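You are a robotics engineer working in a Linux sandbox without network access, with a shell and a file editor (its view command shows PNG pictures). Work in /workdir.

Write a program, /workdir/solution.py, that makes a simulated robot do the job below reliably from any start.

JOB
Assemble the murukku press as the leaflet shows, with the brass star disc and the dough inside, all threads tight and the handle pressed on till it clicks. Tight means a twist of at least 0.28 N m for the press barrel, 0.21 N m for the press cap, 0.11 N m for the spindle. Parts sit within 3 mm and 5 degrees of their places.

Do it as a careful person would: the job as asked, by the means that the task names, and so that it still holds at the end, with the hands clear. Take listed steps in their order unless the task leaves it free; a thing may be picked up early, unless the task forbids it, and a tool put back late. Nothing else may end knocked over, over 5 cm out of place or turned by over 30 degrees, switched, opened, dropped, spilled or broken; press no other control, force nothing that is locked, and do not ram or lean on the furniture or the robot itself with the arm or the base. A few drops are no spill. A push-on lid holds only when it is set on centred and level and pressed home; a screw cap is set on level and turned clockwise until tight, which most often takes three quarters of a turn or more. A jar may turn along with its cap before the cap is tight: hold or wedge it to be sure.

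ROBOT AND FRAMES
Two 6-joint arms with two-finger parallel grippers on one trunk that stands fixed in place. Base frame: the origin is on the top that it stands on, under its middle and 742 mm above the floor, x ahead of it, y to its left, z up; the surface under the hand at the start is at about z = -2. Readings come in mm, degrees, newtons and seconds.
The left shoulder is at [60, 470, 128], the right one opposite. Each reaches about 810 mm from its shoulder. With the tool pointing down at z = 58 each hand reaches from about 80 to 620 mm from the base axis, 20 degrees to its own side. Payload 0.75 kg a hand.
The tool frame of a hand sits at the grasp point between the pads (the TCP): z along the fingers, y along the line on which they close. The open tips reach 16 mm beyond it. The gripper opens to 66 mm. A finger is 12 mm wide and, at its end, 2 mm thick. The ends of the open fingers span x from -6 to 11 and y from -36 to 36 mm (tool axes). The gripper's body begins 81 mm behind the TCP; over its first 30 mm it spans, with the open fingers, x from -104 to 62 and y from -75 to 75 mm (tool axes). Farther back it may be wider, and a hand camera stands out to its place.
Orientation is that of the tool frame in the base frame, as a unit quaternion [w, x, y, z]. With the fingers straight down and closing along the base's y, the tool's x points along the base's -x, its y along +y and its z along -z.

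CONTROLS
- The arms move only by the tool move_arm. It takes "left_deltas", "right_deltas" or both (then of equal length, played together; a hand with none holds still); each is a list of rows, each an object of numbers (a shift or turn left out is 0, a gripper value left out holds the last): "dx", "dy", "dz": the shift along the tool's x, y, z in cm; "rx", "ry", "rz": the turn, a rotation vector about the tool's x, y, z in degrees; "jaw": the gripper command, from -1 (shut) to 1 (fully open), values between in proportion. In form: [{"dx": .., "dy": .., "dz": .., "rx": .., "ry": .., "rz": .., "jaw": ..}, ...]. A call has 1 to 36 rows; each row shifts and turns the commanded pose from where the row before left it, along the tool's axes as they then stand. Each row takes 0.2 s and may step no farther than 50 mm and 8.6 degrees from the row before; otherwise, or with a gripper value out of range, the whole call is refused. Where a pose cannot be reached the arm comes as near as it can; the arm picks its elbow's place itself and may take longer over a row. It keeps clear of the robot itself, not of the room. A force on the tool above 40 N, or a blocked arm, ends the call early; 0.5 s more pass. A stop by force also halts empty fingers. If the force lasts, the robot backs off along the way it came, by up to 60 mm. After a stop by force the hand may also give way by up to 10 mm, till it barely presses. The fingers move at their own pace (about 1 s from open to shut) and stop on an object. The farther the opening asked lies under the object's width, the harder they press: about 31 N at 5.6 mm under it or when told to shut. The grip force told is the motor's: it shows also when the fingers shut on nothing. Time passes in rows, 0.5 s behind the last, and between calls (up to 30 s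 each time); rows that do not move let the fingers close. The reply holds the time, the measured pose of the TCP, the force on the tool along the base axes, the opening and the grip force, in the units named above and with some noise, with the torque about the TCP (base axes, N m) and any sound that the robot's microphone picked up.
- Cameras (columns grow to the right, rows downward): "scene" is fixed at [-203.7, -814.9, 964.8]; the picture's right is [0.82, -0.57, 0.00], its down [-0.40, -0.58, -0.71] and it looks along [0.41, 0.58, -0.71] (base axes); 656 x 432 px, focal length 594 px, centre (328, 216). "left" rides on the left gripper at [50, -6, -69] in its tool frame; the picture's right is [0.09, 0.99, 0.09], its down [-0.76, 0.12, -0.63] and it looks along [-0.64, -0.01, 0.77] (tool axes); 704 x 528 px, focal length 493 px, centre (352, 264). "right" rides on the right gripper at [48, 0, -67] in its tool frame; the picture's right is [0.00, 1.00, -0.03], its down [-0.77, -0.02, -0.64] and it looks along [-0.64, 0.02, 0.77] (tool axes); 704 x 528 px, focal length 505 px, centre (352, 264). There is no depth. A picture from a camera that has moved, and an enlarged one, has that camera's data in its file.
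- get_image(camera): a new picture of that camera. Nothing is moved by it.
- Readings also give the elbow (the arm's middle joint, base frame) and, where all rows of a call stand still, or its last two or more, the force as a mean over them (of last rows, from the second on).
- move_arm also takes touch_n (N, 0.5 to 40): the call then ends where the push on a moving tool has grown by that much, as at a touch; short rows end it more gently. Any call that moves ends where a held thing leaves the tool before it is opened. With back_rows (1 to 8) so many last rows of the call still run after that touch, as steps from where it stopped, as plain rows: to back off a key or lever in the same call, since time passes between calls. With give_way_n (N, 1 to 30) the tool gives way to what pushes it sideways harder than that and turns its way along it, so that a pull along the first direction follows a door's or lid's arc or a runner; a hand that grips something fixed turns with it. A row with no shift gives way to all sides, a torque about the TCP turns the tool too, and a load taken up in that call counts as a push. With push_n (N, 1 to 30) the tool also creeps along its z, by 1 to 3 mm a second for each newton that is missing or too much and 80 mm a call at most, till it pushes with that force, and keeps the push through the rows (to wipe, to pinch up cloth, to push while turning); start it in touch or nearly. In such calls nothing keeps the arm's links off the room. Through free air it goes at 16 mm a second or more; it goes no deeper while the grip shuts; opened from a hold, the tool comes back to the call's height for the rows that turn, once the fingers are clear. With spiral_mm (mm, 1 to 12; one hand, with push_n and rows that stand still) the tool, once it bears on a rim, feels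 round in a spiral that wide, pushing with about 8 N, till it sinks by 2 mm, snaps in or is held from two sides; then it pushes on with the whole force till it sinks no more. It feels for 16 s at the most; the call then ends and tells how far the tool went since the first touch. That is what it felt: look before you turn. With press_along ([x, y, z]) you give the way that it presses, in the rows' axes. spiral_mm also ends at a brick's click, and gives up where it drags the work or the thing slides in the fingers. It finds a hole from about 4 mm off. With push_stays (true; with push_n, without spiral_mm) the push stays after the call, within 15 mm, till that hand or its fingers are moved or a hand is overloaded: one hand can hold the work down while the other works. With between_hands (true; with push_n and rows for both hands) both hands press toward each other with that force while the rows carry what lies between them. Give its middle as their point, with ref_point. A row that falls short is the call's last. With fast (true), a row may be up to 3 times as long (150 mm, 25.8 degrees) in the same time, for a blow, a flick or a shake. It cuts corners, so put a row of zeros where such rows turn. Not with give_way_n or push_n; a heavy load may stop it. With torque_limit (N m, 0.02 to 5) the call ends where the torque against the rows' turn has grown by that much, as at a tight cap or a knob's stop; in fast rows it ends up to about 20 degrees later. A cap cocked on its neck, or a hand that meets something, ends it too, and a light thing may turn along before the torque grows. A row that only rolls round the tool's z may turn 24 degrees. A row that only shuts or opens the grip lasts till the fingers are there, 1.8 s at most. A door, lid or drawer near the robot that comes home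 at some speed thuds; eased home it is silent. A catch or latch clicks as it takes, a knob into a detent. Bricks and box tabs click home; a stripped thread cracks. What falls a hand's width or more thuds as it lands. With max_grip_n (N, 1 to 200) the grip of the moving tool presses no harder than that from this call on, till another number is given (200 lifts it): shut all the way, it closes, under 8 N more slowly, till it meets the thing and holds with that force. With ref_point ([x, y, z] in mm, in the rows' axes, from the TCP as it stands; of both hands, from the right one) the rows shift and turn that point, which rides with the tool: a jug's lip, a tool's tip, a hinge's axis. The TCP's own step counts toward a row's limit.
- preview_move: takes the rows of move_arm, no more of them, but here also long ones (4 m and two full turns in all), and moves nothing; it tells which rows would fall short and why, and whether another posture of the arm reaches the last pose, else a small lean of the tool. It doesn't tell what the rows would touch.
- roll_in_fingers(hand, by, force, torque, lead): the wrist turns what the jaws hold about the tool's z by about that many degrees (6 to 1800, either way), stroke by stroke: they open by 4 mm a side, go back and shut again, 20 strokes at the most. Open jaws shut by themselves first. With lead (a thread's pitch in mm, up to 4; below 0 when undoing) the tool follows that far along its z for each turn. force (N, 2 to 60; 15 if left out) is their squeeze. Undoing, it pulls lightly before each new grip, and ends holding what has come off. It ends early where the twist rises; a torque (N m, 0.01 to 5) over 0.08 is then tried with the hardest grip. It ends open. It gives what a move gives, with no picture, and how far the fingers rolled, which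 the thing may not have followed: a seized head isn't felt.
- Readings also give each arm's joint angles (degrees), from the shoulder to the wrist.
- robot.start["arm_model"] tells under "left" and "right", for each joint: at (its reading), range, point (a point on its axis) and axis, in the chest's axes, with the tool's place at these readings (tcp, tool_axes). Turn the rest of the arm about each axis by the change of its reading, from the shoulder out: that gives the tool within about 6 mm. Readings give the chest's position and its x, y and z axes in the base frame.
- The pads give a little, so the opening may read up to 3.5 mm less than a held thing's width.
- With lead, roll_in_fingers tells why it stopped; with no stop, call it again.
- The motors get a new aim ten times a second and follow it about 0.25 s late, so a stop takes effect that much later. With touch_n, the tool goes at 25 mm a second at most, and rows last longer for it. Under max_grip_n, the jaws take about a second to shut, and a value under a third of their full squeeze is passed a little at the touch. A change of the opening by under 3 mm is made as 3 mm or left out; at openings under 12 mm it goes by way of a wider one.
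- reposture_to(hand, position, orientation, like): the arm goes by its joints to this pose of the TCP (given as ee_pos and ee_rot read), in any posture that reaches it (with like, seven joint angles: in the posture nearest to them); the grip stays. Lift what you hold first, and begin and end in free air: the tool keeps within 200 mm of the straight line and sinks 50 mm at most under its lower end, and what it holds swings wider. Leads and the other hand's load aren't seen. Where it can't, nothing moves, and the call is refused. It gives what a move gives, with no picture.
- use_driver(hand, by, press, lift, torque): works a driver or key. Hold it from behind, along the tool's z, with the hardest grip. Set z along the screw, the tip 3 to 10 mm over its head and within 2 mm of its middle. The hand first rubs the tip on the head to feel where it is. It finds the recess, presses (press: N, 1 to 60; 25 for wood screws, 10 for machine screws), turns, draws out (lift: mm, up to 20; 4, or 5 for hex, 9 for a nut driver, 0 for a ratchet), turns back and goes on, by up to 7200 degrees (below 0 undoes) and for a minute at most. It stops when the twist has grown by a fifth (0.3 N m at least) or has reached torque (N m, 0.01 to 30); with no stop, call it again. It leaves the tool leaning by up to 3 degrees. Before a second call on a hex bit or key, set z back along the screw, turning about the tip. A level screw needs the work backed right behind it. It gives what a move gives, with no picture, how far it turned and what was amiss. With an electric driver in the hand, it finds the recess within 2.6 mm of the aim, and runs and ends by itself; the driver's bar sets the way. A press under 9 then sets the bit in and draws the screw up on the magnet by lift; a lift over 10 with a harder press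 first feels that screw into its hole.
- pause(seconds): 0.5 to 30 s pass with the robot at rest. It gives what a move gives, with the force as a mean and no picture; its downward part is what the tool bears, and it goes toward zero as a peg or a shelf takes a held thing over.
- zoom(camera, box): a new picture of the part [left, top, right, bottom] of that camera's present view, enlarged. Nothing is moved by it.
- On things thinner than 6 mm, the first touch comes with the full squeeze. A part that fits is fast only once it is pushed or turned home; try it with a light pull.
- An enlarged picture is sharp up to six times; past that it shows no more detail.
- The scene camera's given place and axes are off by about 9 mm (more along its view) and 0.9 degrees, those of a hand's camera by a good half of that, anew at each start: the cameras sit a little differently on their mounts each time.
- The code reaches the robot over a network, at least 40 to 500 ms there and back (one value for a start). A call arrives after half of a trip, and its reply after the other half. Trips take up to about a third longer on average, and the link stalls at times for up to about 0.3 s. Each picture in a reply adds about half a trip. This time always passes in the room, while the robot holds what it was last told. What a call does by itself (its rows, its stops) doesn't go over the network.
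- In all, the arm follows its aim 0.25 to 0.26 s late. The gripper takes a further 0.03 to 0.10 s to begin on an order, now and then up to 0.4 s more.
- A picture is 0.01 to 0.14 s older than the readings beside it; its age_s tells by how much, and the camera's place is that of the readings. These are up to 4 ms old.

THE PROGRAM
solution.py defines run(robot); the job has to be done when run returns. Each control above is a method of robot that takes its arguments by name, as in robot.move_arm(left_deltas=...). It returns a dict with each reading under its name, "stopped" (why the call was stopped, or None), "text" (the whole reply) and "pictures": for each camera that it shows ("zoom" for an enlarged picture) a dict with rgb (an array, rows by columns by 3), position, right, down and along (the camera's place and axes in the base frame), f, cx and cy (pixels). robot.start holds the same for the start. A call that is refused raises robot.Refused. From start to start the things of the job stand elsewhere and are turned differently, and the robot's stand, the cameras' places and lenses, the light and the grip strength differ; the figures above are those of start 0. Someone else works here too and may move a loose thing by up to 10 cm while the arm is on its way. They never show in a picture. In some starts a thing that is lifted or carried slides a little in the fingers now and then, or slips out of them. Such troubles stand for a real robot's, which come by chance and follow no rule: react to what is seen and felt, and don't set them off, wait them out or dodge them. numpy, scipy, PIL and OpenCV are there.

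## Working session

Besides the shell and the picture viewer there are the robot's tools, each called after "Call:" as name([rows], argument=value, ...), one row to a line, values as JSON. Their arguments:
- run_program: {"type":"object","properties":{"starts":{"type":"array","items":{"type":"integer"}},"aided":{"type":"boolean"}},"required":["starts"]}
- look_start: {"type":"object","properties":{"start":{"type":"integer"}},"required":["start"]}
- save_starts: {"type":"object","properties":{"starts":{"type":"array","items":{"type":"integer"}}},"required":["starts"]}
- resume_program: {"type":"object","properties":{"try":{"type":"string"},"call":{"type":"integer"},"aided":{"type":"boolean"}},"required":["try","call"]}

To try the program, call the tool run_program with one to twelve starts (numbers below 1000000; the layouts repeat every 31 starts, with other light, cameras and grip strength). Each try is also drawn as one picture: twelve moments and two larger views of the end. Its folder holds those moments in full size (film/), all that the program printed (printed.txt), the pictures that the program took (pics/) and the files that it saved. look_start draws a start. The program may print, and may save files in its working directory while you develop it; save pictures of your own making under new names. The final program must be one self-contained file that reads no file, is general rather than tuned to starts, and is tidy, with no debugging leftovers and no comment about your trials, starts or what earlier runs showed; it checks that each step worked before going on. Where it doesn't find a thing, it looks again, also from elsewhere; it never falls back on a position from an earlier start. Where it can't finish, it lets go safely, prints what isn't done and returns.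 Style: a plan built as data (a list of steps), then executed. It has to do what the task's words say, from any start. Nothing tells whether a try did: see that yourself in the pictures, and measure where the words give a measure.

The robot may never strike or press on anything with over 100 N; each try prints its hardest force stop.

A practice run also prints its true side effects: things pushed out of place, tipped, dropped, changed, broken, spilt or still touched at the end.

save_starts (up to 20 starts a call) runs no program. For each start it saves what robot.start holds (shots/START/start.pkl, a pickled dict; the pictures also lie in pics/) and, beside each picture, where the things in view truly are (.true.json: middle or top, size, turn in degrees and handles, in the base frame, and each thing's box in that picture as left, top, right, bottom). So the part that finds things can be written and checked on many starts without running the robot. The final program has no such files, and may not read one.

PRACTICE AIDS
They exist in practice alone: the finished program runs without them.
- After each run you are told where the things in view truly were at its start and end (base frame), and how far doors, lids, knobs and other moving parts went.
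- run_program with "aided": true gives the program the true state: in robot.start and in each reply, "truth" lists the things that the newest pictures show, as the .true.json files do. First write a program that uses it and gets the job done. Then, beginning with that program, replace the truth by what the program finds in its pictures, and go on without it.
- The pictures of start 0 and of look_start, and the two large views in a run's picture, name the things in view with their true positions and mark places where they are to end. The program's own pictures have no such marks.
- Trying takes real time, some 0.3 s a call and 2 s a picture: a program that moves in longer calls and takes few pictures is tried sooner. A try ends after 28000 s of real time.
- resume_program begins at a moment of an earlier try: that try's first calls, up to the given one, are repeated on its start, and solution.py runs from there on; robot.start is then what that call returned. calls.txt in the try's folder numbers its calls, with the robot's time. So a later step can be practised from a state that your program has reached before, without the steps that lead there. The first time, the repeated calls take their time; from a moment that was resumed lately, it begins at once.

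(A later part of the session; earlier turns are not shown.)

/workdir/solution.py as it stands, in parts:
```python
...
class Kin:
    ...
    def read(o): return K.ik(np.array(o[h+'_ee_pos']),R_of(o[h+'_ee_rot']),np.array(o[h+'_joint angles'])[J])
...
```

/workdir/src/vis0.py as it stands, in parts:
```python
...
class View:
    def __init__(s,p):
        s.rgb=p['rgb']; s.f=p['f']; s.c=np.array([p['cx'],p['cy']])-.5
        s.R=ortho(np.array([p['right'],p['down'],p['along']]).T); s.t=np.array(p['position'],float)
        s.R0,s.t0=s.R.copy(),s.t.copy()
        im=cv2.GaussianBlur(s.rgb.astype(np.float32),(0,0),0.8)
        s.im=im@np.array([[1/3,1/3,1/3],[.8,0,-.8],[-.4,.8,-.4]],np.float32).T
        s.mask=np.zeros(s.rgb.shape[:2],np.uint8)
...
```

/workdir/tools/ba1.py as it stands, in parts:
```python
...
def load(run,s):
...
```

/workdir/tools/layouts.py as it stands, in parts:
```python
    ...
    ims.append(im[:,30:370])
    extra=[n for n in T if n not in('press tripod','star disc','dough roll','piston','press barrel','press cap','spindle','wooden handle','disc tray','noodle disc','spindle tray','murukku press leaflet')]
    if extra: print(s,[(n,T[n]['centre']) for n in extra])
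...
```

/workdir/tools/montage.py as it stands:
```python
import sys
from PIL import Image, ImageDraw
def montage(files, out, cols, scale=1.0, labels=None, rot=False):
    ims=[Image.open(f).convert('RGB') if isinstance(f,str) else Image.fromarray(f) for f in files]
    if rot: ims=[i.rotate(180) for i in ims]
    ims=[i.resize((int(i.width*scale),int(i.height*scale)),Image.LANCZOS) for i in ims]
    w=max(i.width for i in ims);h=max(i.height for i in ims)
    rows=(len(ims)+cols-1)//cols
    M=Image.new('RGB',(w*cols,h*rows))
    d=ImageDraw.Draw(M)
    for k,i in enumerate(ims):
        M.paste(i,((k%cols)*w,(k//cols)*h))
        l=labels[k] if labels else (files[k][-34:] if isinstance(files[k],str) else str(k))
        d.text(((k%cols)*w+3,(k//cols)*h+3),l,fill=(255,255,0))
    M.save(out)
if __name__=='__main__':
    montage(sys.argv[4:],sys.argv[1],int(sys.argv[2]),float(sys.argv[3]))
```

```bash
cd /workdir; cat > src/a_head.py <<'E'
"""Assemble the murukku press.

The hand cameras find the parts by fitting edge models to their pictures. The
same fits calibrate the arms, whose readings are off by millimetres and degrees.
Lengths are in mm, angles in degrees, poses are 4 x 4 matrices in the base frame.
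"""
from dataclasses import dataclass, field

import cv2
import numpy as np
from scipy.spatial.transform import Rotation


class Failure(Exception):
    """A step did not work."""


# ------------------------------------------------------------------ geometry

RAD = np.pi / 180
UP = np.array([0.0, 0.0, 1.0])


def pose(at=(0, 0, 0), turn=(0, 0, 0)):
    T = np.eye(4)
    T[:3, :3] = cv2.Rodrigues(np.asarray(turn, float) * RAD)[0]
    T[:3, 3] = at
    return T


def pose_from_axes(at, axes):
    u, _, v = np.linalg.svd(np.array(axes, float).T)
    T = pose(at)
    T[:3, :3] = u @ v
    return T


def inverse(T):
    return np.linalg.inv(T)


def apply(T, points):
    return np.asarray(points, float) @ T[:3, :3].T + T[:3, 3]


def nudged(T, step):
    """T shifted by step[:3] and turned about its own origin by step[3:]."""
    out = pose(turn=step[3:]) @ T
    out[:3, 3] = T[:3, 3] + step[:3]
    return out


def difference(A, B):
    """The step that nudges B onto A."""
    turn = Rotation.from_matrix(A[:3, :3] @ B[:3, :3].T).as_rotvec(degrees=True)
    return np.r_[A[:3, 3] - B[:3, 3], turn]


def raised(T, height):
    return pose((0, 0, height)) @ T


def spun(degrees):
    return pose(turn=(0, 0, degrees))


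def pointing_down(at, heading):
    """Tool pose with the fingers down and the camera looking along heading."""
    return pose(at, (0, 0, heading)) @ pose(turn=(0, 180, 0))


def bearing(vector):
    return np.arctan2(vector[1], vector[0]) / RAD


def toward(heading):
    return np.array([np.cos(heading * RAD), np.sin(heading * RAD), 0.0])


def wrapped(angle, period=360):
    return (angle + period / 2) % period - period / 2


def tilt_of(T):
    return np.arccos(np.clip(T[2, 2], -1, 1)) / RAD


def unit(v):
    return v / (np.linalg.norm(v, axis=-1, keepdims=True) + 1e-12)


def flat_distance(a, b):
    return float(np.hypot(a[0] - b[0], a[1] - b[1]))


def hinge_steps(axes, points, origin):
    """Columns: how one degree about each hinge nudges a frame at origin."""
    return np.r_[np.cross(axes, origin - points).T * RAD, np.transpose(axes)]


def slide_steps(axes):
    return np.r_[np.transpose(axes), np.zeros((3, len(axes)))]


E
cat > src/b_shapes.py <<'E'
# -------------------------------------------------------------------- shapes
# A solid gives the edges that it shows to an eye, as (points, tangents), and
# tells which points it hides from that eye.

SKIN = 0.05


def segment(a, b, count):
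    along = (np.arange(count)[:, None] + 0.8) / (count + 0.6)
    return a + along * (b - a), np.tile(unit(b - a), (count, 1))


class Tube:
    """Upright tube. shows: o/O outer rim below/above, i/I inner rim, s sides."""

    def __init__(self, inner, outer, bottom, top, shows, at=(0, 0, 0)):
        self.inner, self.outer, self.bottom, self.top = inner, outer, bottom, top
        self.shows, self.at = shows, np.array(at, float)

    def edges(self, eye):
        rims = {"o": (self.outer, self.bottom), "O": (self.outer, self.top),
                "i": (self.inner, self.bottom), "I": (self.inner, self.top)}
        for key, (radius, z) in rims.items():
            if key in self.shows:
                count = 64 if radius > 16 else 28
                angle = (np.arange(count) + 0.5) * 2 * np.pi / count
                out = np.c_[np.cos(angle), np.sin(angle), np.zeros(count)]
                yield self.at + radius * out + z * UP, np.cross(UP, out)
        if "s" in self.shows:
            half = np.arccos(min(1, self.outer / (flat_distance(eye, self.at) + 1e-9))) / RAD
            count = 12 if self.top - self.bottom > 24 else 5
            for side in (half, -half):
                foot = self.at + self.outer * toward(bearing(eye - self.at) + side)
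                yield segment(foot + self.bottom * UP, foot + self.top * UP, count)

    def hides(self, points, eye):
        start, ray = points - self.at, eye - points
        rise = np.where(abs(ray[:, 2]) < 1e-9, 1e-9, ray[:, 2])
        a = (self.bottom + SKIN - start[:, 2]) / rise
        b = (self.top - SKIN - start[:, 2]) / rise
        enter, leave = np.minimum(a, b).clip(0), np.maximum(a, b).clip(None, 1)
        start, ray = start[:, :2], ray[:, :2]
        nearest = np.clip(-(start * ray).sum(1) / ((ray ** 2).sum(1) + 1e-9), enter, leave)
        radius = [np.linalg.norm(start + t[:, None] * ray, axis=1) for t in (nearest, enter, leave)]
        return ((enter < leave) & (radius[0] < self.outer - SKIN)
                & (np.maximum(radius[1], radius[2]) > self.inner + SKIN))


class Prism:
    """Upright regular prism with a corner at the given bearing."""

    def __init__(self, sides, radius, bottom, top, corner):
        angles = corner + np.arange(sides) * 360 / sides
        self.corners = np.array([radius * toward(a) for a in angles])
        self.bottom, self.top = bottom * UP, top * UP
        self.normals = np.array([toward(a + 180 / sides) for a in angles] + [UP, -UP])
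        self.levels = np.r_[[radius * np.cos(np.pi / sides)] * sides, top, -bottom]

    def edges(self, eye):
        for a, b in zip(self.corners, np.roll(self.corners, 1, 0)):
            yield segment(a + self.top, b + self.top, 5)
            yield segment(a + self.bottom, b + self.bottom, 5)
            yield segment(a + self.bottom, a + self.top, 3)

    def hides(self, points, eye):
        rate = (eye - points) @ self.normals.T
        t = (self.levels - SKIN - points @ self.normals.T) / np.where(abs(rate) < 1e-9, 1e-9, rate)
        return np.where(rate < 0, t, 0).max(1).clip(0) < np.where(rate >= 0, t, 1).min(1).clip(None, 1)


class Rod:
    """Round bar between two points."""

    def __init__(self, a, b, radius):
        self.a, self.b, self.radius = np.array(a, float), np.array(b, float), radius

    def edges(self, eye):
        side = self.radius * unit(np.cross(self.b - self.a, eye - self.a))
        yield segment(self.a + side, self.b + side, 6)
        yield segment(self.a - side, self.b - side, 6)

    def hides(self, points, eye):
        ray = unit(eye - points)[:, None]
        centres = np.linspace(self.a, self.b, 10)[None] - points[:, None]
        ahead = (centres * ray).sum(2, keepdims=True).clip(0)
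        return np.linalg.norm(centres - ahead * ray, axis=2).min(1) < self.radius - 0.2


class Star:
    """Outline of a six-pointed opening."""

    def __init__(self, centre, outer, inner, point):
        self.corners = np.array([centre + (inner if k % 2 else outer) * toward(point + 30 * k)
                                 for k in range(12)])

    def edges(self, eye):
        following = np.roll(self.corners, 1, 0)
        yield (self.corners + following) / 2, unit(following - self.corners)

    def hides(self, points, eye):
        return np.zeros(len(points), bool)


@dataclass(eq=False)
class Part:
    """A thing at scale 1, with its origin under its middle."""
    name: str
    round_solids: list
    other_solids: list
    period: float       # it looks the same after this turn; 0 if it is round
    radius: float
    height: float
    rest: float         # height above the table at which it is laid out
    colour: str
    patch: tuple        # radius and height of a circle on it that has this colour

    def outline(self, eye, only_round=False):
        solids = self.round_solids + ([] if only_round else self.other_solids)
        edges = [edge for solid in solids for edge in solid.edges(eye)]
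        points, tangents = (np.concatenate(column) for column in zip(*edges))
        seen = ~self.hides(points, eye)
        seen &= abs((unit(eye - points) * tangents).sum(1)) < 0.985
        return points[seen], tangents[seen]

    def hides(self, points, eye):
        return np.any([s.hides(points, eye) for s in self.round_solids + self.other_solids], axis=0)


LEGS = (90, 210, 330)
FOOT_CIRCLE, FOOT_RADIUS = 73.0, 10.3

TRIPOD = Part(
    "tripod",
    [Tube(28.9, 36.0, 65.0, 76.4, "OI"), Tube(21.0, 36.0, 60.7, 65.0, "oiI")],
    [solid for leg in LEGS for solid in (
        Tube(0, FOOT_RADIUS, 0, 8.5, "O", FOOT_CIRCLE * toward(leg)),
        Rod(40 * toward(leg) + 64.5 * UP, 55 * toward(leg) + 58 * UP, 4.5),
        Rod(62 * toward(leg) + 49 * UP, 72 * toward(leg) + 12 * UP, 4.5))],
    120, 36.0, 76.6, 0.0, "brass", (32.5, 76.5))
DISC = Part(
    "star disc", [Tube(0, 27.5, 0, 2.8, "O")],
    [Star(12 * toward(a) + 2.8 * UP, 7.0, 3.5, 0) for a in (90, 210, 330)],
    120, 27.5, 2.8, 12.3, "brass", (23.0, 2.8))
BARREL = Part(
    "barrel", [Tube(24.8, 27.9, 0, 85.3, "oOI"), Tube(24.8, 27.5, 10, 75, "s")], [],
    0, 28.0, 85.3, 4.0, "brass", (26.3, 85.3))
DOUGH = Part(
    "dough", [Tube(0, 21.5, 3, 55, "oOs"), Tube(0, 18.5, 55, 58, "O")], [],
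    0, 21.5, 58.0, 4.0, "dough", (12.0, 58.0))
PISTON = Part(
    "piston", [Tube(0, 24.2, 0.5, 8.0, "oO"), Tube(0, 8.9, 8.0, 23.0, "oOs")], [],
    0, 24.2, 24.0, 4.0, "brass", (17.0, 8.0))
CAP = Part(
    "cap", [Tube(0, 31.6, 0, 10.8, "oO"), Tube(5.25, 13.0, 10.8, 26.7, "I")],
    [Prism(6, 16.1, 10.8, 26.7, 30)],
    60, 32.0, 26.7, 4.0, "brass", (24.0, 10.8))
SPINDLE = Part(
    "spindle", [Tube(0, 4.85, 35, 69.6, "s"), Tube(0, 11.8, 69.6, 85.6, "oOs"),
                Tube(0, 3.8, 85.6, 95, "s")], [],
    0, 12.0, 98.0, 4.0, "steel", (8.0, 85.6))
HANDLE = Part(
    "handle", [Tube(0, 10.7, 0, 16.5, "O")],
    [Rod((15 * end, 5 * side, z), (52 * end, 5 * side, z), 4.0)
     for end in (1, -1) for side in (1, -1) for z in (4.5, 11.5)],
    180, 56.0, 18.0, 4.0, "brass", (6.0, 17.5))
PARTS = (TRIPOD, DISC, BARREL, DOUGH, PISTON, CAP, SPINDLE, HANDLE)

FINGERTIP = np.array([3.2, 0.0, 16.0])      # middle of the fingers' ends, tool frame
FULL_OPENING = 66.0


def finger_section(opening, side, back):
    """Corners of a finger's cross-section so far behind its end, in the tool frame."""
    far, near = -5.0 - 0.361 * back, 5.05 + 0.196 * back
    inner, outer = -0.09 + 0.101 * back, 1.51 + 0.453 * back
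    return FINGERTIP + [[x, side * (opening / 2 + y), -back]
                        for x, y in ((far, inner), (near, inner), (near, outer), (far, outer))]


def finger_outline(opening):
    edges = []
    for side in (1, -1):
        end, root = finger_section(opening, side, 0), finger_section(opening, side, 36)
        edges += [segment(end[0], end[1], 10), segment(end[1], end[2], 2),
                  segment(end[0], root[0], 14), segment(end[2], root[2], 14)]
    return tuple(np.concatenate(column) for column in zip(*edges))


E
cat > src/c_vision.py <<'E'
# -------------------------------------------------------------------- vision

OPPONENT = np.array([[1 / 3, 1 / 3, 1 / 3], [0.8, 0, -0.8], [-0.4, 0.8, -0.4]], np.float32)
COLOURS = {                      # ranges of hue (degrees) and saturation
    "brass": ((15, 62), (0.42, 1.0)),
    "dough": ((12, 70), (0.15, 0.66)),
    "steel": ((0, 360), (0.0, 0.28)),
}


def sample(image, uv, border=cv2.BORDER_CONSTANT, method=cv2.INTER_LINEAR):
    uv = uv.astype(np.float32)
    return cv2.remap(image, uv[..., 0], uv[..., 1], method, borderMode=border)


class Picture:
    """A camera picture with the best present estimate of the camera's pose."""

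    def __init__(self, data):
        self.rgb = np.ascontiguousarray(data["rgb"], np.uint8)
        self.f = float(data["f"])
        self.centre = np.array([data["cx"], data["cy"]], float) - 0.5
        self.camera = pose_from_axes(data["position"], [data["right"], data["down"], data["along"]])
        self.blocked = np.zeros(self.rgb.shape[:2], np.uint8)
        self._edge_maps = {}

    @cached_property
    def channels(self):
        return cv2.GaussianBlur(self.rgb.astype(np.float32), (0, 0), 0.8) @ OPPONENT.T

    @cached_property
    def hsv(self):
        return cv2.cvtColor(cv2.blur(self.rgb, (3, 3)).astype(np.float32) / 255, cv2.COLOR_RGB2HSV)

    @cached_property
    def noise(self):
        step = self.channels[::3, 2::3][:, :200] - self.channels[::3, :-2:3][:, :200]
        return max(0.4, float(np.median(np.linalg.norm(step, axis=2))) / 2)

    def shed(self):
        """Free the memory of what was derived from the pixels."""
        self._edge_maps = {}
        for name in ("channels", "hsv"):
            vars(self).pop(name, None)

    @property
    def eye(self):
        return self.camera[:3, 3]

    def project(self, points):
        local = (points - self.eye) @ self.camera[:3, :3]
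        return self.centre + self.f * local[..., :2] / np.maximum(local[..., 2:], 1)

    def project_edges(self, points, tangents):
        uv = self.project(points)
        along = unit(self.project(points + 0.1 * tangents) - uv)
        return uv, np.c_[along[:, 1], -along[:, 0]]

    def pixels_per_mm(self, point):
        return self.f / max(20.0, (point - self.eye) @ self.camera[:3, 2])

    def edge_gradient(self, points, normals):
        """Pixels that each edge moves along its normal per mm that its point moves."""
        local = (points - self.eye) @ self.camera[:3, :3]
        rate = np.c_[normals, -(normals * local[:, :2]).sum(1) / local[:, 2]]
        return self.f / local[:, 2:] * rate @ self.camera[:3, :3].T

    def shows(self, uv):
        rows, columns = self.blocked.shape
        ok = np.all((uv > 4) & (uv < (columns - 5, rows - 5)), axis=-1)
        ok[ok] = self.blocked[uv[ok][:, 1].astype(int), uv[ok][:, 0].astype(int)] == 0
        return ok

    def block(self, points):
        """Ignore the pixels behind the convex hull of these points."""
        hull = cv2.convexHull(self.project(points).clip(-20000, 20000).astype(np.int32))
        cv2.fillConvexPoly(self.blocked, hull, 1)
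        cv2.polylines(self.blocked, [hull], True, 1, int(self.f / 50))

    def agreement(self, uv, normals, blur):
        """How well edges with these normals fit the picture at uv, from -1 to 1."""
        if blur not in self._edge_maps:
            gx = cv2.Sobel(self.channels, cv2.CV_32F, 1, 0) / 8
            gy = cv2.Sobel(self.channels, cv2.CV_32F, 0, 1) / 8
            weight = (self.blocked == 0) / ((gx * gx + gy * gy).sum(2) + (5 * self.noise) ** 2)
            doubled = np.dstack([(gx * gx - gy * gy).sum(2) * weight, 2 * (gx * gy).sum(2) * weight])
            self._edge_maps[blur] = cv2.GaussianBlur(doubled.astype(np.float32), (0, 0), blur)
        x, y = normals.T
        found = sample(self._edge_maps[blur], uv)
        return found[..., 0] * (x * x - y * y) + found[..., 1] * 2 * x * y

    def nearest_edges(self, uv, normals, reach):
        """Offset along each normal to the likeliest edge, and whether there is one."""
        steps = np.arange(-reach - 1, reach + 1.01, 0.5)
        across = uv[:, None] + steps[None, :, None] * normals[:, None]
        along = np.c_[-normals[:, 1], normals[:, 0]][:, None]
        strips = [sample(self.channels, across + shift * along, cv2.BORDER_REPLICATE, cv2.INTER_CUBIC)
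                  for shift in (-1.5, 0, 1.5)]
        profile = sum(strips) / 3
        slope = np.linalg.norm(profile[:, 2:] - profile[:, :-2], axis=2)
        sideways = np.linalg.norm(strips[2] - strips[0], axis=2)[:, 2:-2] / 3
        before, here, after = slope[:, :-2], slope[:, 1:-1], slope[:, 2:]
        peak = (here >= before) & (here > after) & (here > 2.5 * self.noise) & (here > 1.8 * sideways)
        merit = peak * np.sqrt(here) * np.exp(-0.5 * (steps[2:-2] / (0.7 * reach)) ** 2)
        best = np.arange(len(uv)), merit.argmax(1)
        bend = np.minimum(before[best] - 2 * here[best] + after[best], -1e-6)
        found = merit[best] > 0
        offset = steps[2:-2][best[1]] + 0.25 * (before[best] - after[best]) / bend
        return np.where(found, offset, 0.0), found

    def has_colour(self, uv, colour):
        hue, saturation, value = np.moveaxis(sample(self.hsv, uv, method=cv2.INTER_NEAREST), -1, 0)
        hues, saturations = COLOURS[colour]
        return ((hue >= hues[0]) & (hue <= hues[1]) & (value > 0.1)
                & (saturation >= saturations[0]) & (saturation <= saturations[1]))


@dataclass(eq=False)
class Sighting:
    """An outline fitted to a picture."""
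    picture: Picture
    pose: np.ndarray
    points: np.ndarray      # on the model, at scale 1
    uv: np.ndarray
    normals: np.ndarray
    weights: np.ndarray
    quality: float          # share of the edges in view that were found
    in_view: float          # share of the outline that is in view


def fit_outline(picture, outline, guess, scale, spread, reaches, hidden=None):
    """Fit a pose to the picture's edges; spread is how far it may be from guess."""
    T = guess
    prior = 1 / np.square(spread)
    for reach in reaches:
        points, tangents = outline(apply(inverse(T), picture.eye) / scale)
        placed = apply(T, scale * points)
        uv, normals = picture.project_edges(placed, tangents @ T[:3, :3].T)
        seen = picture.shows(uv)
        if hidden:
            seen &= ~hidden(placed)
        if seen.sum() < 16:
            return None
        points, uv, normals = points[seen], uv[seen], normals[seen]
        offset, found = picture.nearest_edges(uv, normals, reach)
        uv = uv + offset[:, None] * normals
        slack = max(0.5, reach / 4)
        for _ in range(3):
            placed = apply(T, scale * points)
            miss = ((uv - picture.project(placed)) * normals).sum(1)
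            weights = found / (1 + (miss / slack) ** 2) / (2 * slack) ** 2
            rate = picture.edge_gradient(placed, normals)
            jacobian = np.c_[rate, np.cross(placed - T[:3, 3], rate) * RAD]
            T = nudged(T, np.linalg.solve(jacobian.T @ (jacobian * weights[:, None]) + np.diag(prior),
                                          jacobian.T @ (weights * miss) + prior * difference(guess, T)))
    quality = float(np.mean(found & (abs(miss) < 2 * slack)))
    return Sighting(picture, T, points, uv, normals, weights, quality, float(seen.mean()))


def fit_part(picture, part, guess, scale, spread, hidden=None):
    """Fit a part that lies within a few mm of guess, at any turn about its axis."""
    density = picture.pixels_per_mm(apply(guess, scale * part.height * UP))
    fine = max(2.0, 0.7 * density)
    reaches = [max(fine, mm * density) for mm in (4, 3, 2, 1.2, 0, 0)]
    if part.period:
        rough = fit_outline(picture, lambda eye: part.outline(eye, True), guess, scale, spread,
                            reaches[:4], hidden)
        if rough is None:
            return None

        def merit(T):
            points, tangents = part.outline(apply(inverse(T), picture.eye) / scale)
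            uv, normals = picture.project_edges(apply(T, scale * points), tangents @ T[:3, :3].T)
            return picture.agreement(uv[None], normals, 1.5).mean()

        guess = max((rough.pose @ spun(a) for a in np.arange(-part.period / 2, part.period / 2, 3)), key=merit)
        reaches = reaches[1:]
    return fit_outline(picture, part.outline, guess, scale, spread, reaches, hidden)


def likely_places(picture, part, guess, scale, radius, count, hidden=None):
    """Level shifts of guess, within radius, at which the picture resembles the part."""
    tile = min(radius, 30.0)
    tiles = np.arange(-np.ceil((radius - tile) / 60), np.ceil((radius - tile) / 60) + 1) * 60
    patch = scale * np.array([part.patch[0] * toward(a) + part.patch[1] * UP for a in range(0, 360, 30)])
    places = []
    for x, y in product(tiles, tiles):
        T = pose((x, y, 0)) @ guess
        top = apply(T, scale * part.height * UP)
        density = picture.pixels_per_mm(top)
        margin = (tile + (part.radius if count == 1 else 0)) * density
        uv = picture.project(top)
        if np.any(uv < -margin) or np.any(uv > np.array(picture.blocked.shape[::-1]) + margin):
            continue
        blur = 1.5 if density < 2.5 else 3.0
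        steps = np.arange(-tile, tile + 0.01, max(0.6, 1.4 * blur / density))
        shifts = np.stack(np.meshgrid(steps, steps, [0.0]), -1).reshape(-1, 1, 3)
        uv = picture.project(apply(T, patch) + shifts)
        in_view = picture.shows(uv)
        coloured = (picture.has_colour(uv, part.colour) & in_view).sum(1)
        shifts = shifts[coloured >= np.maximum(3, 0.7 * in_view.sum(1))]
        if not len(shifts):
            continue
        points, tangents = part.outline(apply(inverse(T), picture.eye) / scale, True)
        points, tangents = apply(T, scale * points), tangents @ T[:3, :3].T
        normals = picture.project_edges(points, tangents)[1]
        merit = picture.agreement(picture.project(points + shifts), normals, blur)
        merit = (merit * ~hidden(points) if hidden else merit).mean(1)
        places.append((merit.max(), pose(shifts[merit.argmax(), 0]) @ T))
    chosen = []
    for _, T in sorted(places, key=lambda place: -place[0]):
        if len(chosen) < count and all(flat_distance(T[:3, 3], other[:3, 3]) > 8 for other in chosen):
            chosen.append(T)
    return chosen


def fit_camera_mount(picture, told_mount, opening):
    """The camera's pose in the tool frame, from where it sees the fingers."""
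    picture.camera = told_mount
    points, tangents = finger_outline(opening)
    normals = picture.project_edges(points, tangents)[1]
    sideways = np.arange(-14, 14.1, 1.0)
    shifts = np.stack(np.meshgrid(sideways, sideways, np.arange(-24, 24.1, 2.0)), -1).reshape(-1, 1, 3)
    shifts = shifts @ told_mount[:3, :3].T
    merit = picture.agreement(picture.project(points + shifts), normals, 3.0).sum(1)
    fit = fit_outline(picture, lambda eye: (points, tangents), pose(shifts[merit.argmax(), 0]), 1.0,
                      (10, 10, 10, 0.5, 0.5, 0.5), (12, 6, 3, 2, 2))
    return (inverse(fit.pose) @ told_mount, fit.quality) if fit else (told_mount, 0.0)


E
sed -i 's/^from dataclasses import dataclass, field/from dataclasses import dataclass, field\nfrom functools import cached_property\nfrom itertools import product/' src/a_head.py
cat > src/d_arm.py <<'E'
# ---------------------------------------------------------------------- arms

JOINTS = [0, 1, 3, 4, 5, 6]                                     # the readings that are real joints
FRICTION_LAG = np.array([0.06, 0.8, 0.42, 0.15, 0.28, 0.15])    # how far each joint trails its aim
# Expected size of an arm's errors: joint offsets, base shift and tilt, camera shift and turn.
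ERROR_SPREAD = np.array([1.5, 0.5, 0.6, 3, 3, 3, 5, 5, 2, 0.25, 0.25, 0.3, 0.2, 0.3, 0.2, 0.2, 0.2])


class Arm:
    """One arm: its calibrated kinematics, and moves that make up for its soft joints."""

    def __init__(self, robot, side):
        self.robot, self.side = robot, side
        model = robot.start["arm_model"][side]
        chest = np.array(robot.start["chest position"], float)
        self.home = np.array(model["at"], float)[JOINTS]
        self.limits = np.array(model["range"], float)[JOINTS]
        self.hinges = np.array(model["point"], float)[JOINTS] + chest
        self.axes = unit(np.array(model["axis"], float)[JOINTS])
        self.home_pose = pose_from_axes(model["tcp"] + chest, model["tool_axes"])
        self.shoulder = self.hinges[1]
        self.errors = np.zeros(len(ERROR_SPREAD))
        self.mount = inverse(self.home_pose) @ Picture(robot.start["pictures"][side]).camera
        self.aim = self.home.copy()     # the joint angles last commanded
        self.sag = np.zeros(6)          # how far each joint rests beside its aim
        self.drive = np.zeros(6)        # the way that each joint was last driven
        self.take_readings(robot.start)

    # kinematics

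    def chain(self, q):
        """Tool pose, hinge axes and hinge points at the joint angles q."""
        T, axes, hinges = np.eye(4), [], []
        for axis, hinge, angle in zip(self.axes, self.hinges, q - self.home):
            axes.append(T[:3, :3] @ axis)
            hinges.append(apply(T, hinge))
            turn = pose(turn=axis * angle)
            turn[:3, 3] = hinge - turn[:3, :3] @ hinge
            T = T @ turn
        return T @ self.home_pose, np.array(axes), np.array(hinges)

    def true_chain(self, q):
        """The same for readings q, corrected by the calibration."""
        foot = self.hinges[0]
        base = pose(foot + self.errors[6:9], (*self.errors[9:11], 0)) @ pose(-foot)
        T, axes, hinges = self.chain(q + self.errors[:6])
        return base @ T, axes @ base[:3, :3].T, apply(base, hinges)

    @property
    def tool(self):
        return self.true_chain(self.q)[0]

    @property
    def camera_mount(self):
        return pose(FINGERTIP + self.errors[11:14], self.errors[14:17]) @ pose(-FINGERTIP) @ self.mount

    def camera_at(self, q):
        """The camera's pose, and how it is nudged by each of the arm's errors."""
        tool, axes, hinges = self.true_chain(q)
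        camera = tool @ self.camera_mount
        eye, tool_axes = camera[:3, 3], tool[:3, :3].T
        return camera, np.hstack([
            hinge_steps(axes, hinges, eye), slide_steps(np.eye(3)), hinge_steps(np.eye(3)[:2], hinges[0], eye),
            slide_steps(tool_axes), hinge_steps(tool_axes, apply(tool, FINGERTIP), eye)])

    def joints_for(self, target, q=None):
        """Readings at which the tool truly is at target; None if it is out of reach."""
        if q is None:
            out = self.outward(target[:3, 3])
            roll = wrapped(out - bearing(-target[:3, 0]))
            q = np.array([out * self.axes[0][2], 15, 80, 0, 85, roll * np.sign(self.axes[5] @ self.home_pose[:3, 2])])
        for _ in range(25):
            T, axes, hinges = self.true_chain(q)
            miss = difference(target, T)
            if abs(miss).max() < 1e-3:
                inside = np.all(q > self.limits[:, 0] + (2, 2, 12, 2, 2, 2)) and np.all(q < self.limits[:, 1] - 1.5)
                return q if inside else None
            step = np.linalg.lstsq(hinge_steps(axes, hinges, T[:3, 3]), miss, rcond=None)[0]
            q = q + step * min(1, 20 / abs(step).max())
        return None

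    def reaches(self, *targets):
        return all(self.joints_for(target) is not None for target in targets)

    def outward(self, point):
        """The heading at which the wrist is unrolled above this point."""
        return bearing(point - self.shoulder)

    # readings

    def take_readings(self, reply):
        self.reply = reply
        w, x, y, z = self.reading("ee_rot")
        told = pose(self.reading("ee_pos"), Rotation.from_quat([x, y, z, w]).as_rotvec(degrees=True))
        q = self.reading("joint angles")[JOINTS]
        T, axes, hinges = self.chain(q)
        trust = np.array([0.5, 0.5, 0.5, 0.8, 0.8, 0.8])
        rows = np.r_[hinge_steps(axes, hinges, T[:3, 3]) * trust[:, None], np.eye(6)]
        self.q = q + np.linalg.lstsq(rows, np.r_[difference(told, T) * trust, np.zeros(6)], rcond=None)[0]
        self.opening = float(self.reading("opening"))
        return reply

    def reading(self, name):
        return np.array(self.reply[f"{self.side}_{name}"], float)

    # moves

    def send(self, rows, **options):
        return self.take_readings(self.robot.move_arm(**{f"{self.side}_deltas": rows}, **options))

    def follow(self, path, **options):
        """Drive the joints along path, each aim leading its joint by the friction lag."""
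        aims, last = [], self.q
        for q in path:
            self.drive = np.clip(self.drive + (q - last) / 0.04, -1, 1)
            aims.append(q - self.sag + self.drive * FRICTION_LAG)
            last = q
        reply = self.command(aims, **options)
        if not reply["stopped"]:
            self.sag += 0.7 * np.clip(self.q - path[-1], -3, 3)
        return reply

    def command(self, aims, **options):
        rows, T = [], self.chain(self.aim)[0]
        for aim in aims:
            step = difference(self.chain(aim)[0], T)
            count = int(max(np.linalg.norm(step[:3]) / 48, np.linalg.norm(step[3:]) / 8.4)) + 1
            for _ in range(count):
                local = np.r_[step[:3] @ T[:3, :3] / 10, step[3:] @ T[:3, :3]] / count
                rows.append(dict(zip(("dx", "dy", "dz", "rx", "ry", "rz"), map(float, local))))
                T = nudged(T, step / count)
        self.aim = aims[-1]
        for first in range(0, len(rows), 36):
            if self.send(rows[first:first + 36], **options)["stopped"]:
                self.rebase()
                break
        return self.reply

    def rebase(self):
        """Take the command to be where the arm is, after a call that changed it."""
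        self.aim = self.q.copy()

    def line_to(self, target, pace=30.0, turn_pace=7.0):
        """Joint path of a straight move, at pace mm a row; None if it leaves the reach."""
        start = self.tool
        goal = self.joints_for(target)
        if goal is None:
            return None
        roll = (goal[5] - self.q[5]) * np.sign(self.axes[5] @ self.home_pose[:3, 2])
        step = difference(target @ spun(-roll), start)
        count = int(max(np.linalg.norm(step[:3]) / pace,
                        np.linalg.norm(step[3:] + roll * start[:3, 2]) / turn_pace)) + 1
        shares = np.cumsum(np.r_[0.4, np.ones(count - 1), 0.4, 0.2])
        path = [self.q]
        for share in shares / shares[-1]:
            path.append(self.joints_for(nudged(start, share * step) @ spun(share * roll), path[-1]))
            if path[-1] is None:
                return None
        return path[1:]

    def move(self, target, pace=30.0, turn_pace=7.0):
        path = self.line_to(target, pace, turn_pace)
        if path is None:
            raise Failure(f"the {self.side} hand cannot reach {np.round(target[:3, 3])}")
        if self.follow(path)["stopped"]:
            raise Failure(f"the {self.side} arm was {self.reply['stopped']}")

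    def settle(self, target, point=FINGERTIP, within=(0.5, 1.0, 0.7), tries=25):
        """Bring a point of the tool to its place, within (sideways mm, height mm, degrees)."""
        target = target @ pose(point)
        for attempt in range(tries):
            T, axes, hinges = self.true_chain(self.q)
            T = T @ pose(point)
            miss = difference(target, T)
            sizes = np.array([np.hypot(*miss[:2]), abs(miss[2]), np.hypot(*miss[3:5])])
            if np.all(sizes < np.array(within) * max(1, attempt / 10)):
                return True
            care = 1 / np.array([within[0], within[0], within[1], within[2], within[2], 2.0])
            rates = hinge_steps(axes, hinges, T[:3, 3]) * care[:, None]
            step = self.fewest_joints_step(rates, miss * care)
            before, moving = self.q, step != 0
            self.drive = np.where(moving, np.sign(step), 0.5 * self.drive)
            aim = before + step - self.sag + self.drive * FRICTION_LAG
            if self.command([(self.aim + aim) / 2, aim])["stopped"]:
                raise Failure(f"the {self.side} arm was {self.reply['stopped']}")
            short = before + step - self.q
            stuck = moving & (abs(self.q - before) < 0.05)
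            self.sag -= np.where(stuck, np.sign(step) * np.maximum(abs(step), 0.3 * FRICTION_LAG), 0.6 * short * moving)
        return False

    @staticmethod
    def fewest_joints_step(rates, miss):
        """A joint step that cancels miss; joints move in jerks, so it spares those it can."""
        jerk = np.square(rates * np.array([0.08, 0.15, 0.12, 0.15, 0.1, 0.15])).sum(0)
        best = np.inf, None
        for used in product((False, True), repeat=6):
            used = np.array(used)
            if used.any():
                step = np.zeros(6)
                step[used] = np.linalg.lstsq(rates[:, used], miss, rcond=None)[0]
                cost = np.square(rates @ step - miss).sum() + 0.3 * jerk[used].sum()
                best = min(best, (cost, step), key=lambda option: option[0])
        return best[1]

    def set_opening(self, opening, **options):
        jaw = float(np.clip(2 * opening / FULL_OPENING - 1, -1, 1))
        return self.send([{"jaw": jaw}, {"jaw": jaw}], **options)

    def look(self):
        """A new picture from the hand's camera, with the fingers masked out."""
        picture = Picture(self.robot.get_image(camera=self.side)["pictures"][self.side])
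        return self.adopt(picture)

    def adopt(self, picture):
        picture.arm, picture.q, picture.slack = self, self.q.copy(), np.zeros(6)
        picture.camera = self.camera_at(self.q)[0]
        fingers = picture.camera @ inverse(self.mount)
        for side in (1, -1):
            picture.block(apply(fingers, np.r_[finger_section(self.opening, side, 0),
                                               finger_section(self.opening, side, 60)]))
        return picture


E
cat > src/e_world.py <<'E'
# --------------------------------------------------------------------- world

PICTURE_SLACK = np.array([0.3, 0.3, 0.3, 0.06, 0.06, 0.06])     # what the arm's model leaves unexplained
SIGHTING_SLACK = np.array([0.2, 0.3, 0.3, 0.003])               # model errors: height, tilts, size
MOVED_COST = 60.0


@dataclass(eq=False)
class Placement:
    """A part during a time in which it stays put."""
    part: Part
    pose: np.ndarray
    laid_out: bool          # it still stands level at its usual height
    sightings: list = field(default_factory=list)

    @property
    def at(self):
        return self.pose[:3, 3]


class World:
    """Estimates the parts' poses, their scale, the table's height and the arms' errors together."""

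    def __init__(self, arms):
        self.arms = arms
        self.table, self.scale = -4.0, 1.0
        self.placements = []
        self.current = {}
        self.cost = 0.0

    def forget(self, part):
        """The part is about to be moved."""
        self.current.pop(part, None)

    def record(self, sightings):
        """Take in one picture's sightings; one that contradicts the rest marks a moved part."""
        if not sightings:
            return
        known = [part for part in sightings if part in self.current]
        for part, sighting in sightings.items():
            if part not in known:
                self.begin_placement(part, sighting.pose)
            self.current[part].sightings.append(sighting)
        allowed = self.cost + MOVED_COST + 10 * len(sightings)
        while self.adjust() > allowed and known:
            part = min(known, key=self.cost_without_newest)
            known.remove(part)
            sighting = self.current[part].sightings.pop()
            self.begin_placement(part, sighting.pose).sightings.append(sighting)

    def begin_placement(self, part, T):
        first = all(placement.part is not part for placement in self.placements)
        self.current[part] = Placement(part, T, first)
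        self.placements.append(self.current[part])
        return self.current[part]

    def cost_without_newest(self, part):
        sightings = self.current[part].sightings
        newest = sightings.pop()
        cost = self.adjust()
        sightings.append(newest)
        return cost

    def adjust(self):
        """Bundle adjustment over all sightings; returns the remaining cost."""
        pictures = list(dict.fromkeys(s.picture for p in self.placements for s in p.sightings))
        slots, size = {}, 2
        for owner in [*self.arms, *self.placements, *pictures]:
            width = len(ERROR_SPREAD) if isinstance(owner, Arm) else 6
            slots[owner] = np.arange(size, size + width)
            size += width
        for _ in range(8):
            normal, pull, cost = np.zeros((size, size)), np.zeros(size), 0.0
            for columns, jacobian, miss in self.conditions(slots, pictures):
                normal[np.ix_(columns, columns)] += jacobian.T @ jacobian
                pull[columns] += jacobian.T @ miss
                cost += miss @ miss
            step = np.linalg.solve(normal + 1e-4 * np.eye(size), pull)
            self.table += step[0]
            self.scale += step[1]
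            for arm in self.arms:
                arm.errors = arm.errors + step[slots[arm]]
            for placement in self.placements:
                placement.pose = nudged(placement.pose, step[slots[placement]])
            for picture in pictures:
                picture.slack = picture.slack + step[slots[picture]]
            self.cost = cost - step @ pull
            if step @ pull < 0.5:
                break
        for picture in pictures:
            picture.camera = nudged(picture.arm.camera_at(picture.q)[0], picture.slack)
        return self.cost

    def conditions(self, slots, pictures):
        """Weighted linear conditions (columns, jacobian, miss) on a step of all unknowns."""
        def prior(columns, miss, spread):
            return columns, np.diag(1 / np.asarray(spread, float)), np.asarray(miss) / spread

        yield prior([0, 1], [-4 - self.table, 1 - self.scale], (6, 0.06))
        for arm in self.arms:
            yield prior(slots[arm], -arm.errors, ERROR_SPREAD)
        camera_steps = {}
        for picture in pictures:
            camera, camera_steps[picture] = picture.arm.camera_at(picture.q)
            picture.camera = nudged(camera, picture.slack)
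            yield prior(slots[picture], -picture.slack, PICTURE_SLACK)
        for placement in self.placements:
            own = slots[placement]
            lean = 10 if not placement.laid_out else 1.0 if placement.part is SPINDLE else 0.1
            yield prior(own[3:], np.cross(placement.pose[:3, 2], UP) / RAD, (lean, lean, 5))
            if placement.laid_out:
                gap = self.table + placement.part.rest - placement.at[2]
                yield [0, own[2]], np.array([[-2.0, 2.0]]), np.array([2 * gap])
            for sighting in placement.sightings:
                picture = sighting.picture
                by_part, by_camera, by_scale, miss = self.edge_conditions(placement, sighting)
                yield (np.r_[own, slots[picture], slots[picture.arm], 1],
                       np.c_[by_part, by_camera, by_camera @ camera_steps[picture], by_scale], miss)

    def edge_conditions(self, placement, sighting):
        """A sighting's edges boiled down to seven conditions, allowing for model errors."""
        picture, root = sighting.picture, np.sqrt(sighting.weights)[:, None]
        points = apply(placement.pose, self.scale * sighting.points)
        if not placement.part.period:
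            points = self.facing_like(placement, sighting, 1e-6)
        else:
            points = self.facing_like(placement, sighting, placement.part.period)
        miss = ((sighting.uv - picture.project(points)) * sighting.normals).sum(1) * root[:, 0]
        rate = picture.edge_gradient(points, sighting.normals) * root

        def about(origin):
            return np.c_[rate, np.cross(points - origin, rate) * RAD, ((points - origin) * rate).sum(1)]

        by_part, by_camera, central = about(placement.at), -about(picture.eye), about(points.mean(0))
        basis = np.linalg.qr(central)[0].T
        errors = basis @ central[:, [2, 3, 4, 6]] * SIGHTING_SLACK
        whiten = np.linalg.solve(np.linalg.cholesky(np.eye(7) + errors @ errors.T), basis)
        return whiten @ by_part[:, :6], whiten @ by_camera[:, :6], whiten @ by_part[:, 6] / self.scale, whiten @ miss

    def facing_like(self, placement, sighting, period):
        """The sighting's points on the placed part, turned by its symmetry to face as they did."""
        turn = bearing(placement.pose[:3, :3].T @ sighting.pose[:3, 0])
        return apply(placement.pose @ spun(turn - wrapped(turn, period)), self.scale * sighting.points)


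E
python3 - <<'E'
s=open('/workdir/src/e_world.py').read()
s=s.replace("""        points = apply(placement.pose, self.scale * sighting.points)
        if not placement.part.period:
            points = self.facing_like(placement, sighting, 1e-6)
        else:
            points = self.facing_like(placement, sighting, placement.part.period)
""","""        points = self.facing_like(placement, sighting)
""").replace("def facing_like(self, placement, sighting, period):","def facing_like(self, placement, sighting):").replace("""        return apply(placement.pose @ spun(turn - wrapped(turn, period)),""","""        if placement.part.period:
            turn -= wrapped(turn, placement.part.period)
        return apply(placement.pose @ spun(turn),""")
open('/workdir/src/e_world.py','w').write(s)
E
cat > tools/lib.py <<'E'
import os
os.environ['OMP_NUM_THREADS']='1';os.environ['OPENBLAS_NUM_THREADS']='1'
import sys,glob,pickle,time,json
sys.path.insert(0,'/workdir/tools')
from montage import montage
for _f in sorted(glob.glob('/workdir/src/[a-j]_*.py')): exec(compile(open(_f).read(),_f,'exec'))
exec(open('/workdir/tools/common.py').read())
E
cat > tools/common.py <<'E'
np.set_printoptions(suppress=True,linewidth=200,precision=2)
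TN={'tripod':'press tripod','star disc':'star disc','barrel':'press barrel','dough':'dough roll','piston':'piston','cap':'press cap','spindle':'spindle','handle':'wooden handle'}
def true_poses(truth):
    T={t['name']:t for t in truth};out={}
    for p in PARTS:
        t=T.get(TN[p.name])
        if t is None: continue
        P=pose([*t['centre'][:2],t['foot_top_z'][0]],(0,0,t['yaw']))
        if p is TRIPOD: P=P@pose((0,-18.2*t['size'][0]/146.7,0))
        out[p]=P
    return out
def draw(im,pic,part,T,s,col=(0,255,255),r=0):
    P,_=part.outline(apply(inverse(T),pic.eye)/s)
    for u in pic.project(apply(T,s*P)).clip(-9,2000):
        cv2.circle(im,(int(round(u[0])),int(round(u[1]))),r,col,-1)
    return im
E
python3 - <<'E'
exec(open('/workdir/tools/lib.py').read())
from PIL import Image
class FR: pass
TP=true_poses(json.load(open('shots/6/pics/000_scene.true.json'))['things']);ims=[]
for st,s in((6,1.03),(2,.985)):
  TP=true_poses(json.load(open(f'shots/{st}/pics/000_scene.true.json'))['things'])
  for i,part in ((1,TRIPOD),(2,DISC),(3,DOUGH),(8,HANDLE)):
    p=json.load(open(f'runs/003_start{st}/pics/{i:03d}_zoom.json'));p['rgb']=np.array(Image.open(f'runs/003_start{st}/pics/{i:03d}_zoom.png'))[...,:3]
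    pic=Picture(p);t=time.time()
    c=likely_places(pic,part,TP[part],s,30,1)
    f=fit_part(pic,part,c[0],s,(10,10,10,1,1,10));print(part.name,f.quality,f.in_view,difference(f.pose,TP[part]),time.time()-t)
    ims.append(draw(pic.rgb.copy(),pic,part,f.pose,s,r=1)[:,80:560])
montage(ims,'tmp/m.png',4)
E
```

```text
tripod 0.7833827893175074 1.0 [-2.08  2.96 -5.95  0.07  0.37  3.86] 0.21884536743164062
star disc 0.7 1.0 [-0.34  3.3  -5.78 -0.04  0.4  -5.13] 0.07288360595703125
dough 0.7445652173913043 1.0 [  3.69   2.46 -11.     0.02  -0.06   0.06] 0.08393168449401855
handle 0.6623376623376623 1.0 [-1.01 -0.25 -9.61 -0.16  0.35  0.31] 0.14110755920410156
tripod 0.7818181818181819 1.0 [-4.86 11.55  7.21  0.25 -0.32 -0.35] 0.21123147010803223
star disc 0.62 1.0 [-7.39 14.56  5.1   0.49 -0.33  1.06] 0.06406378746032715
dough 0.5060240963855421 1.0 [-6.79 22.8   3.83  0.51 -0.38 -3.74] 0.03798174858093262
handle 0.5 1.0 [-0.33 15.24  1.41  0.31  0.39  0.43] 0.13689064979553223
```

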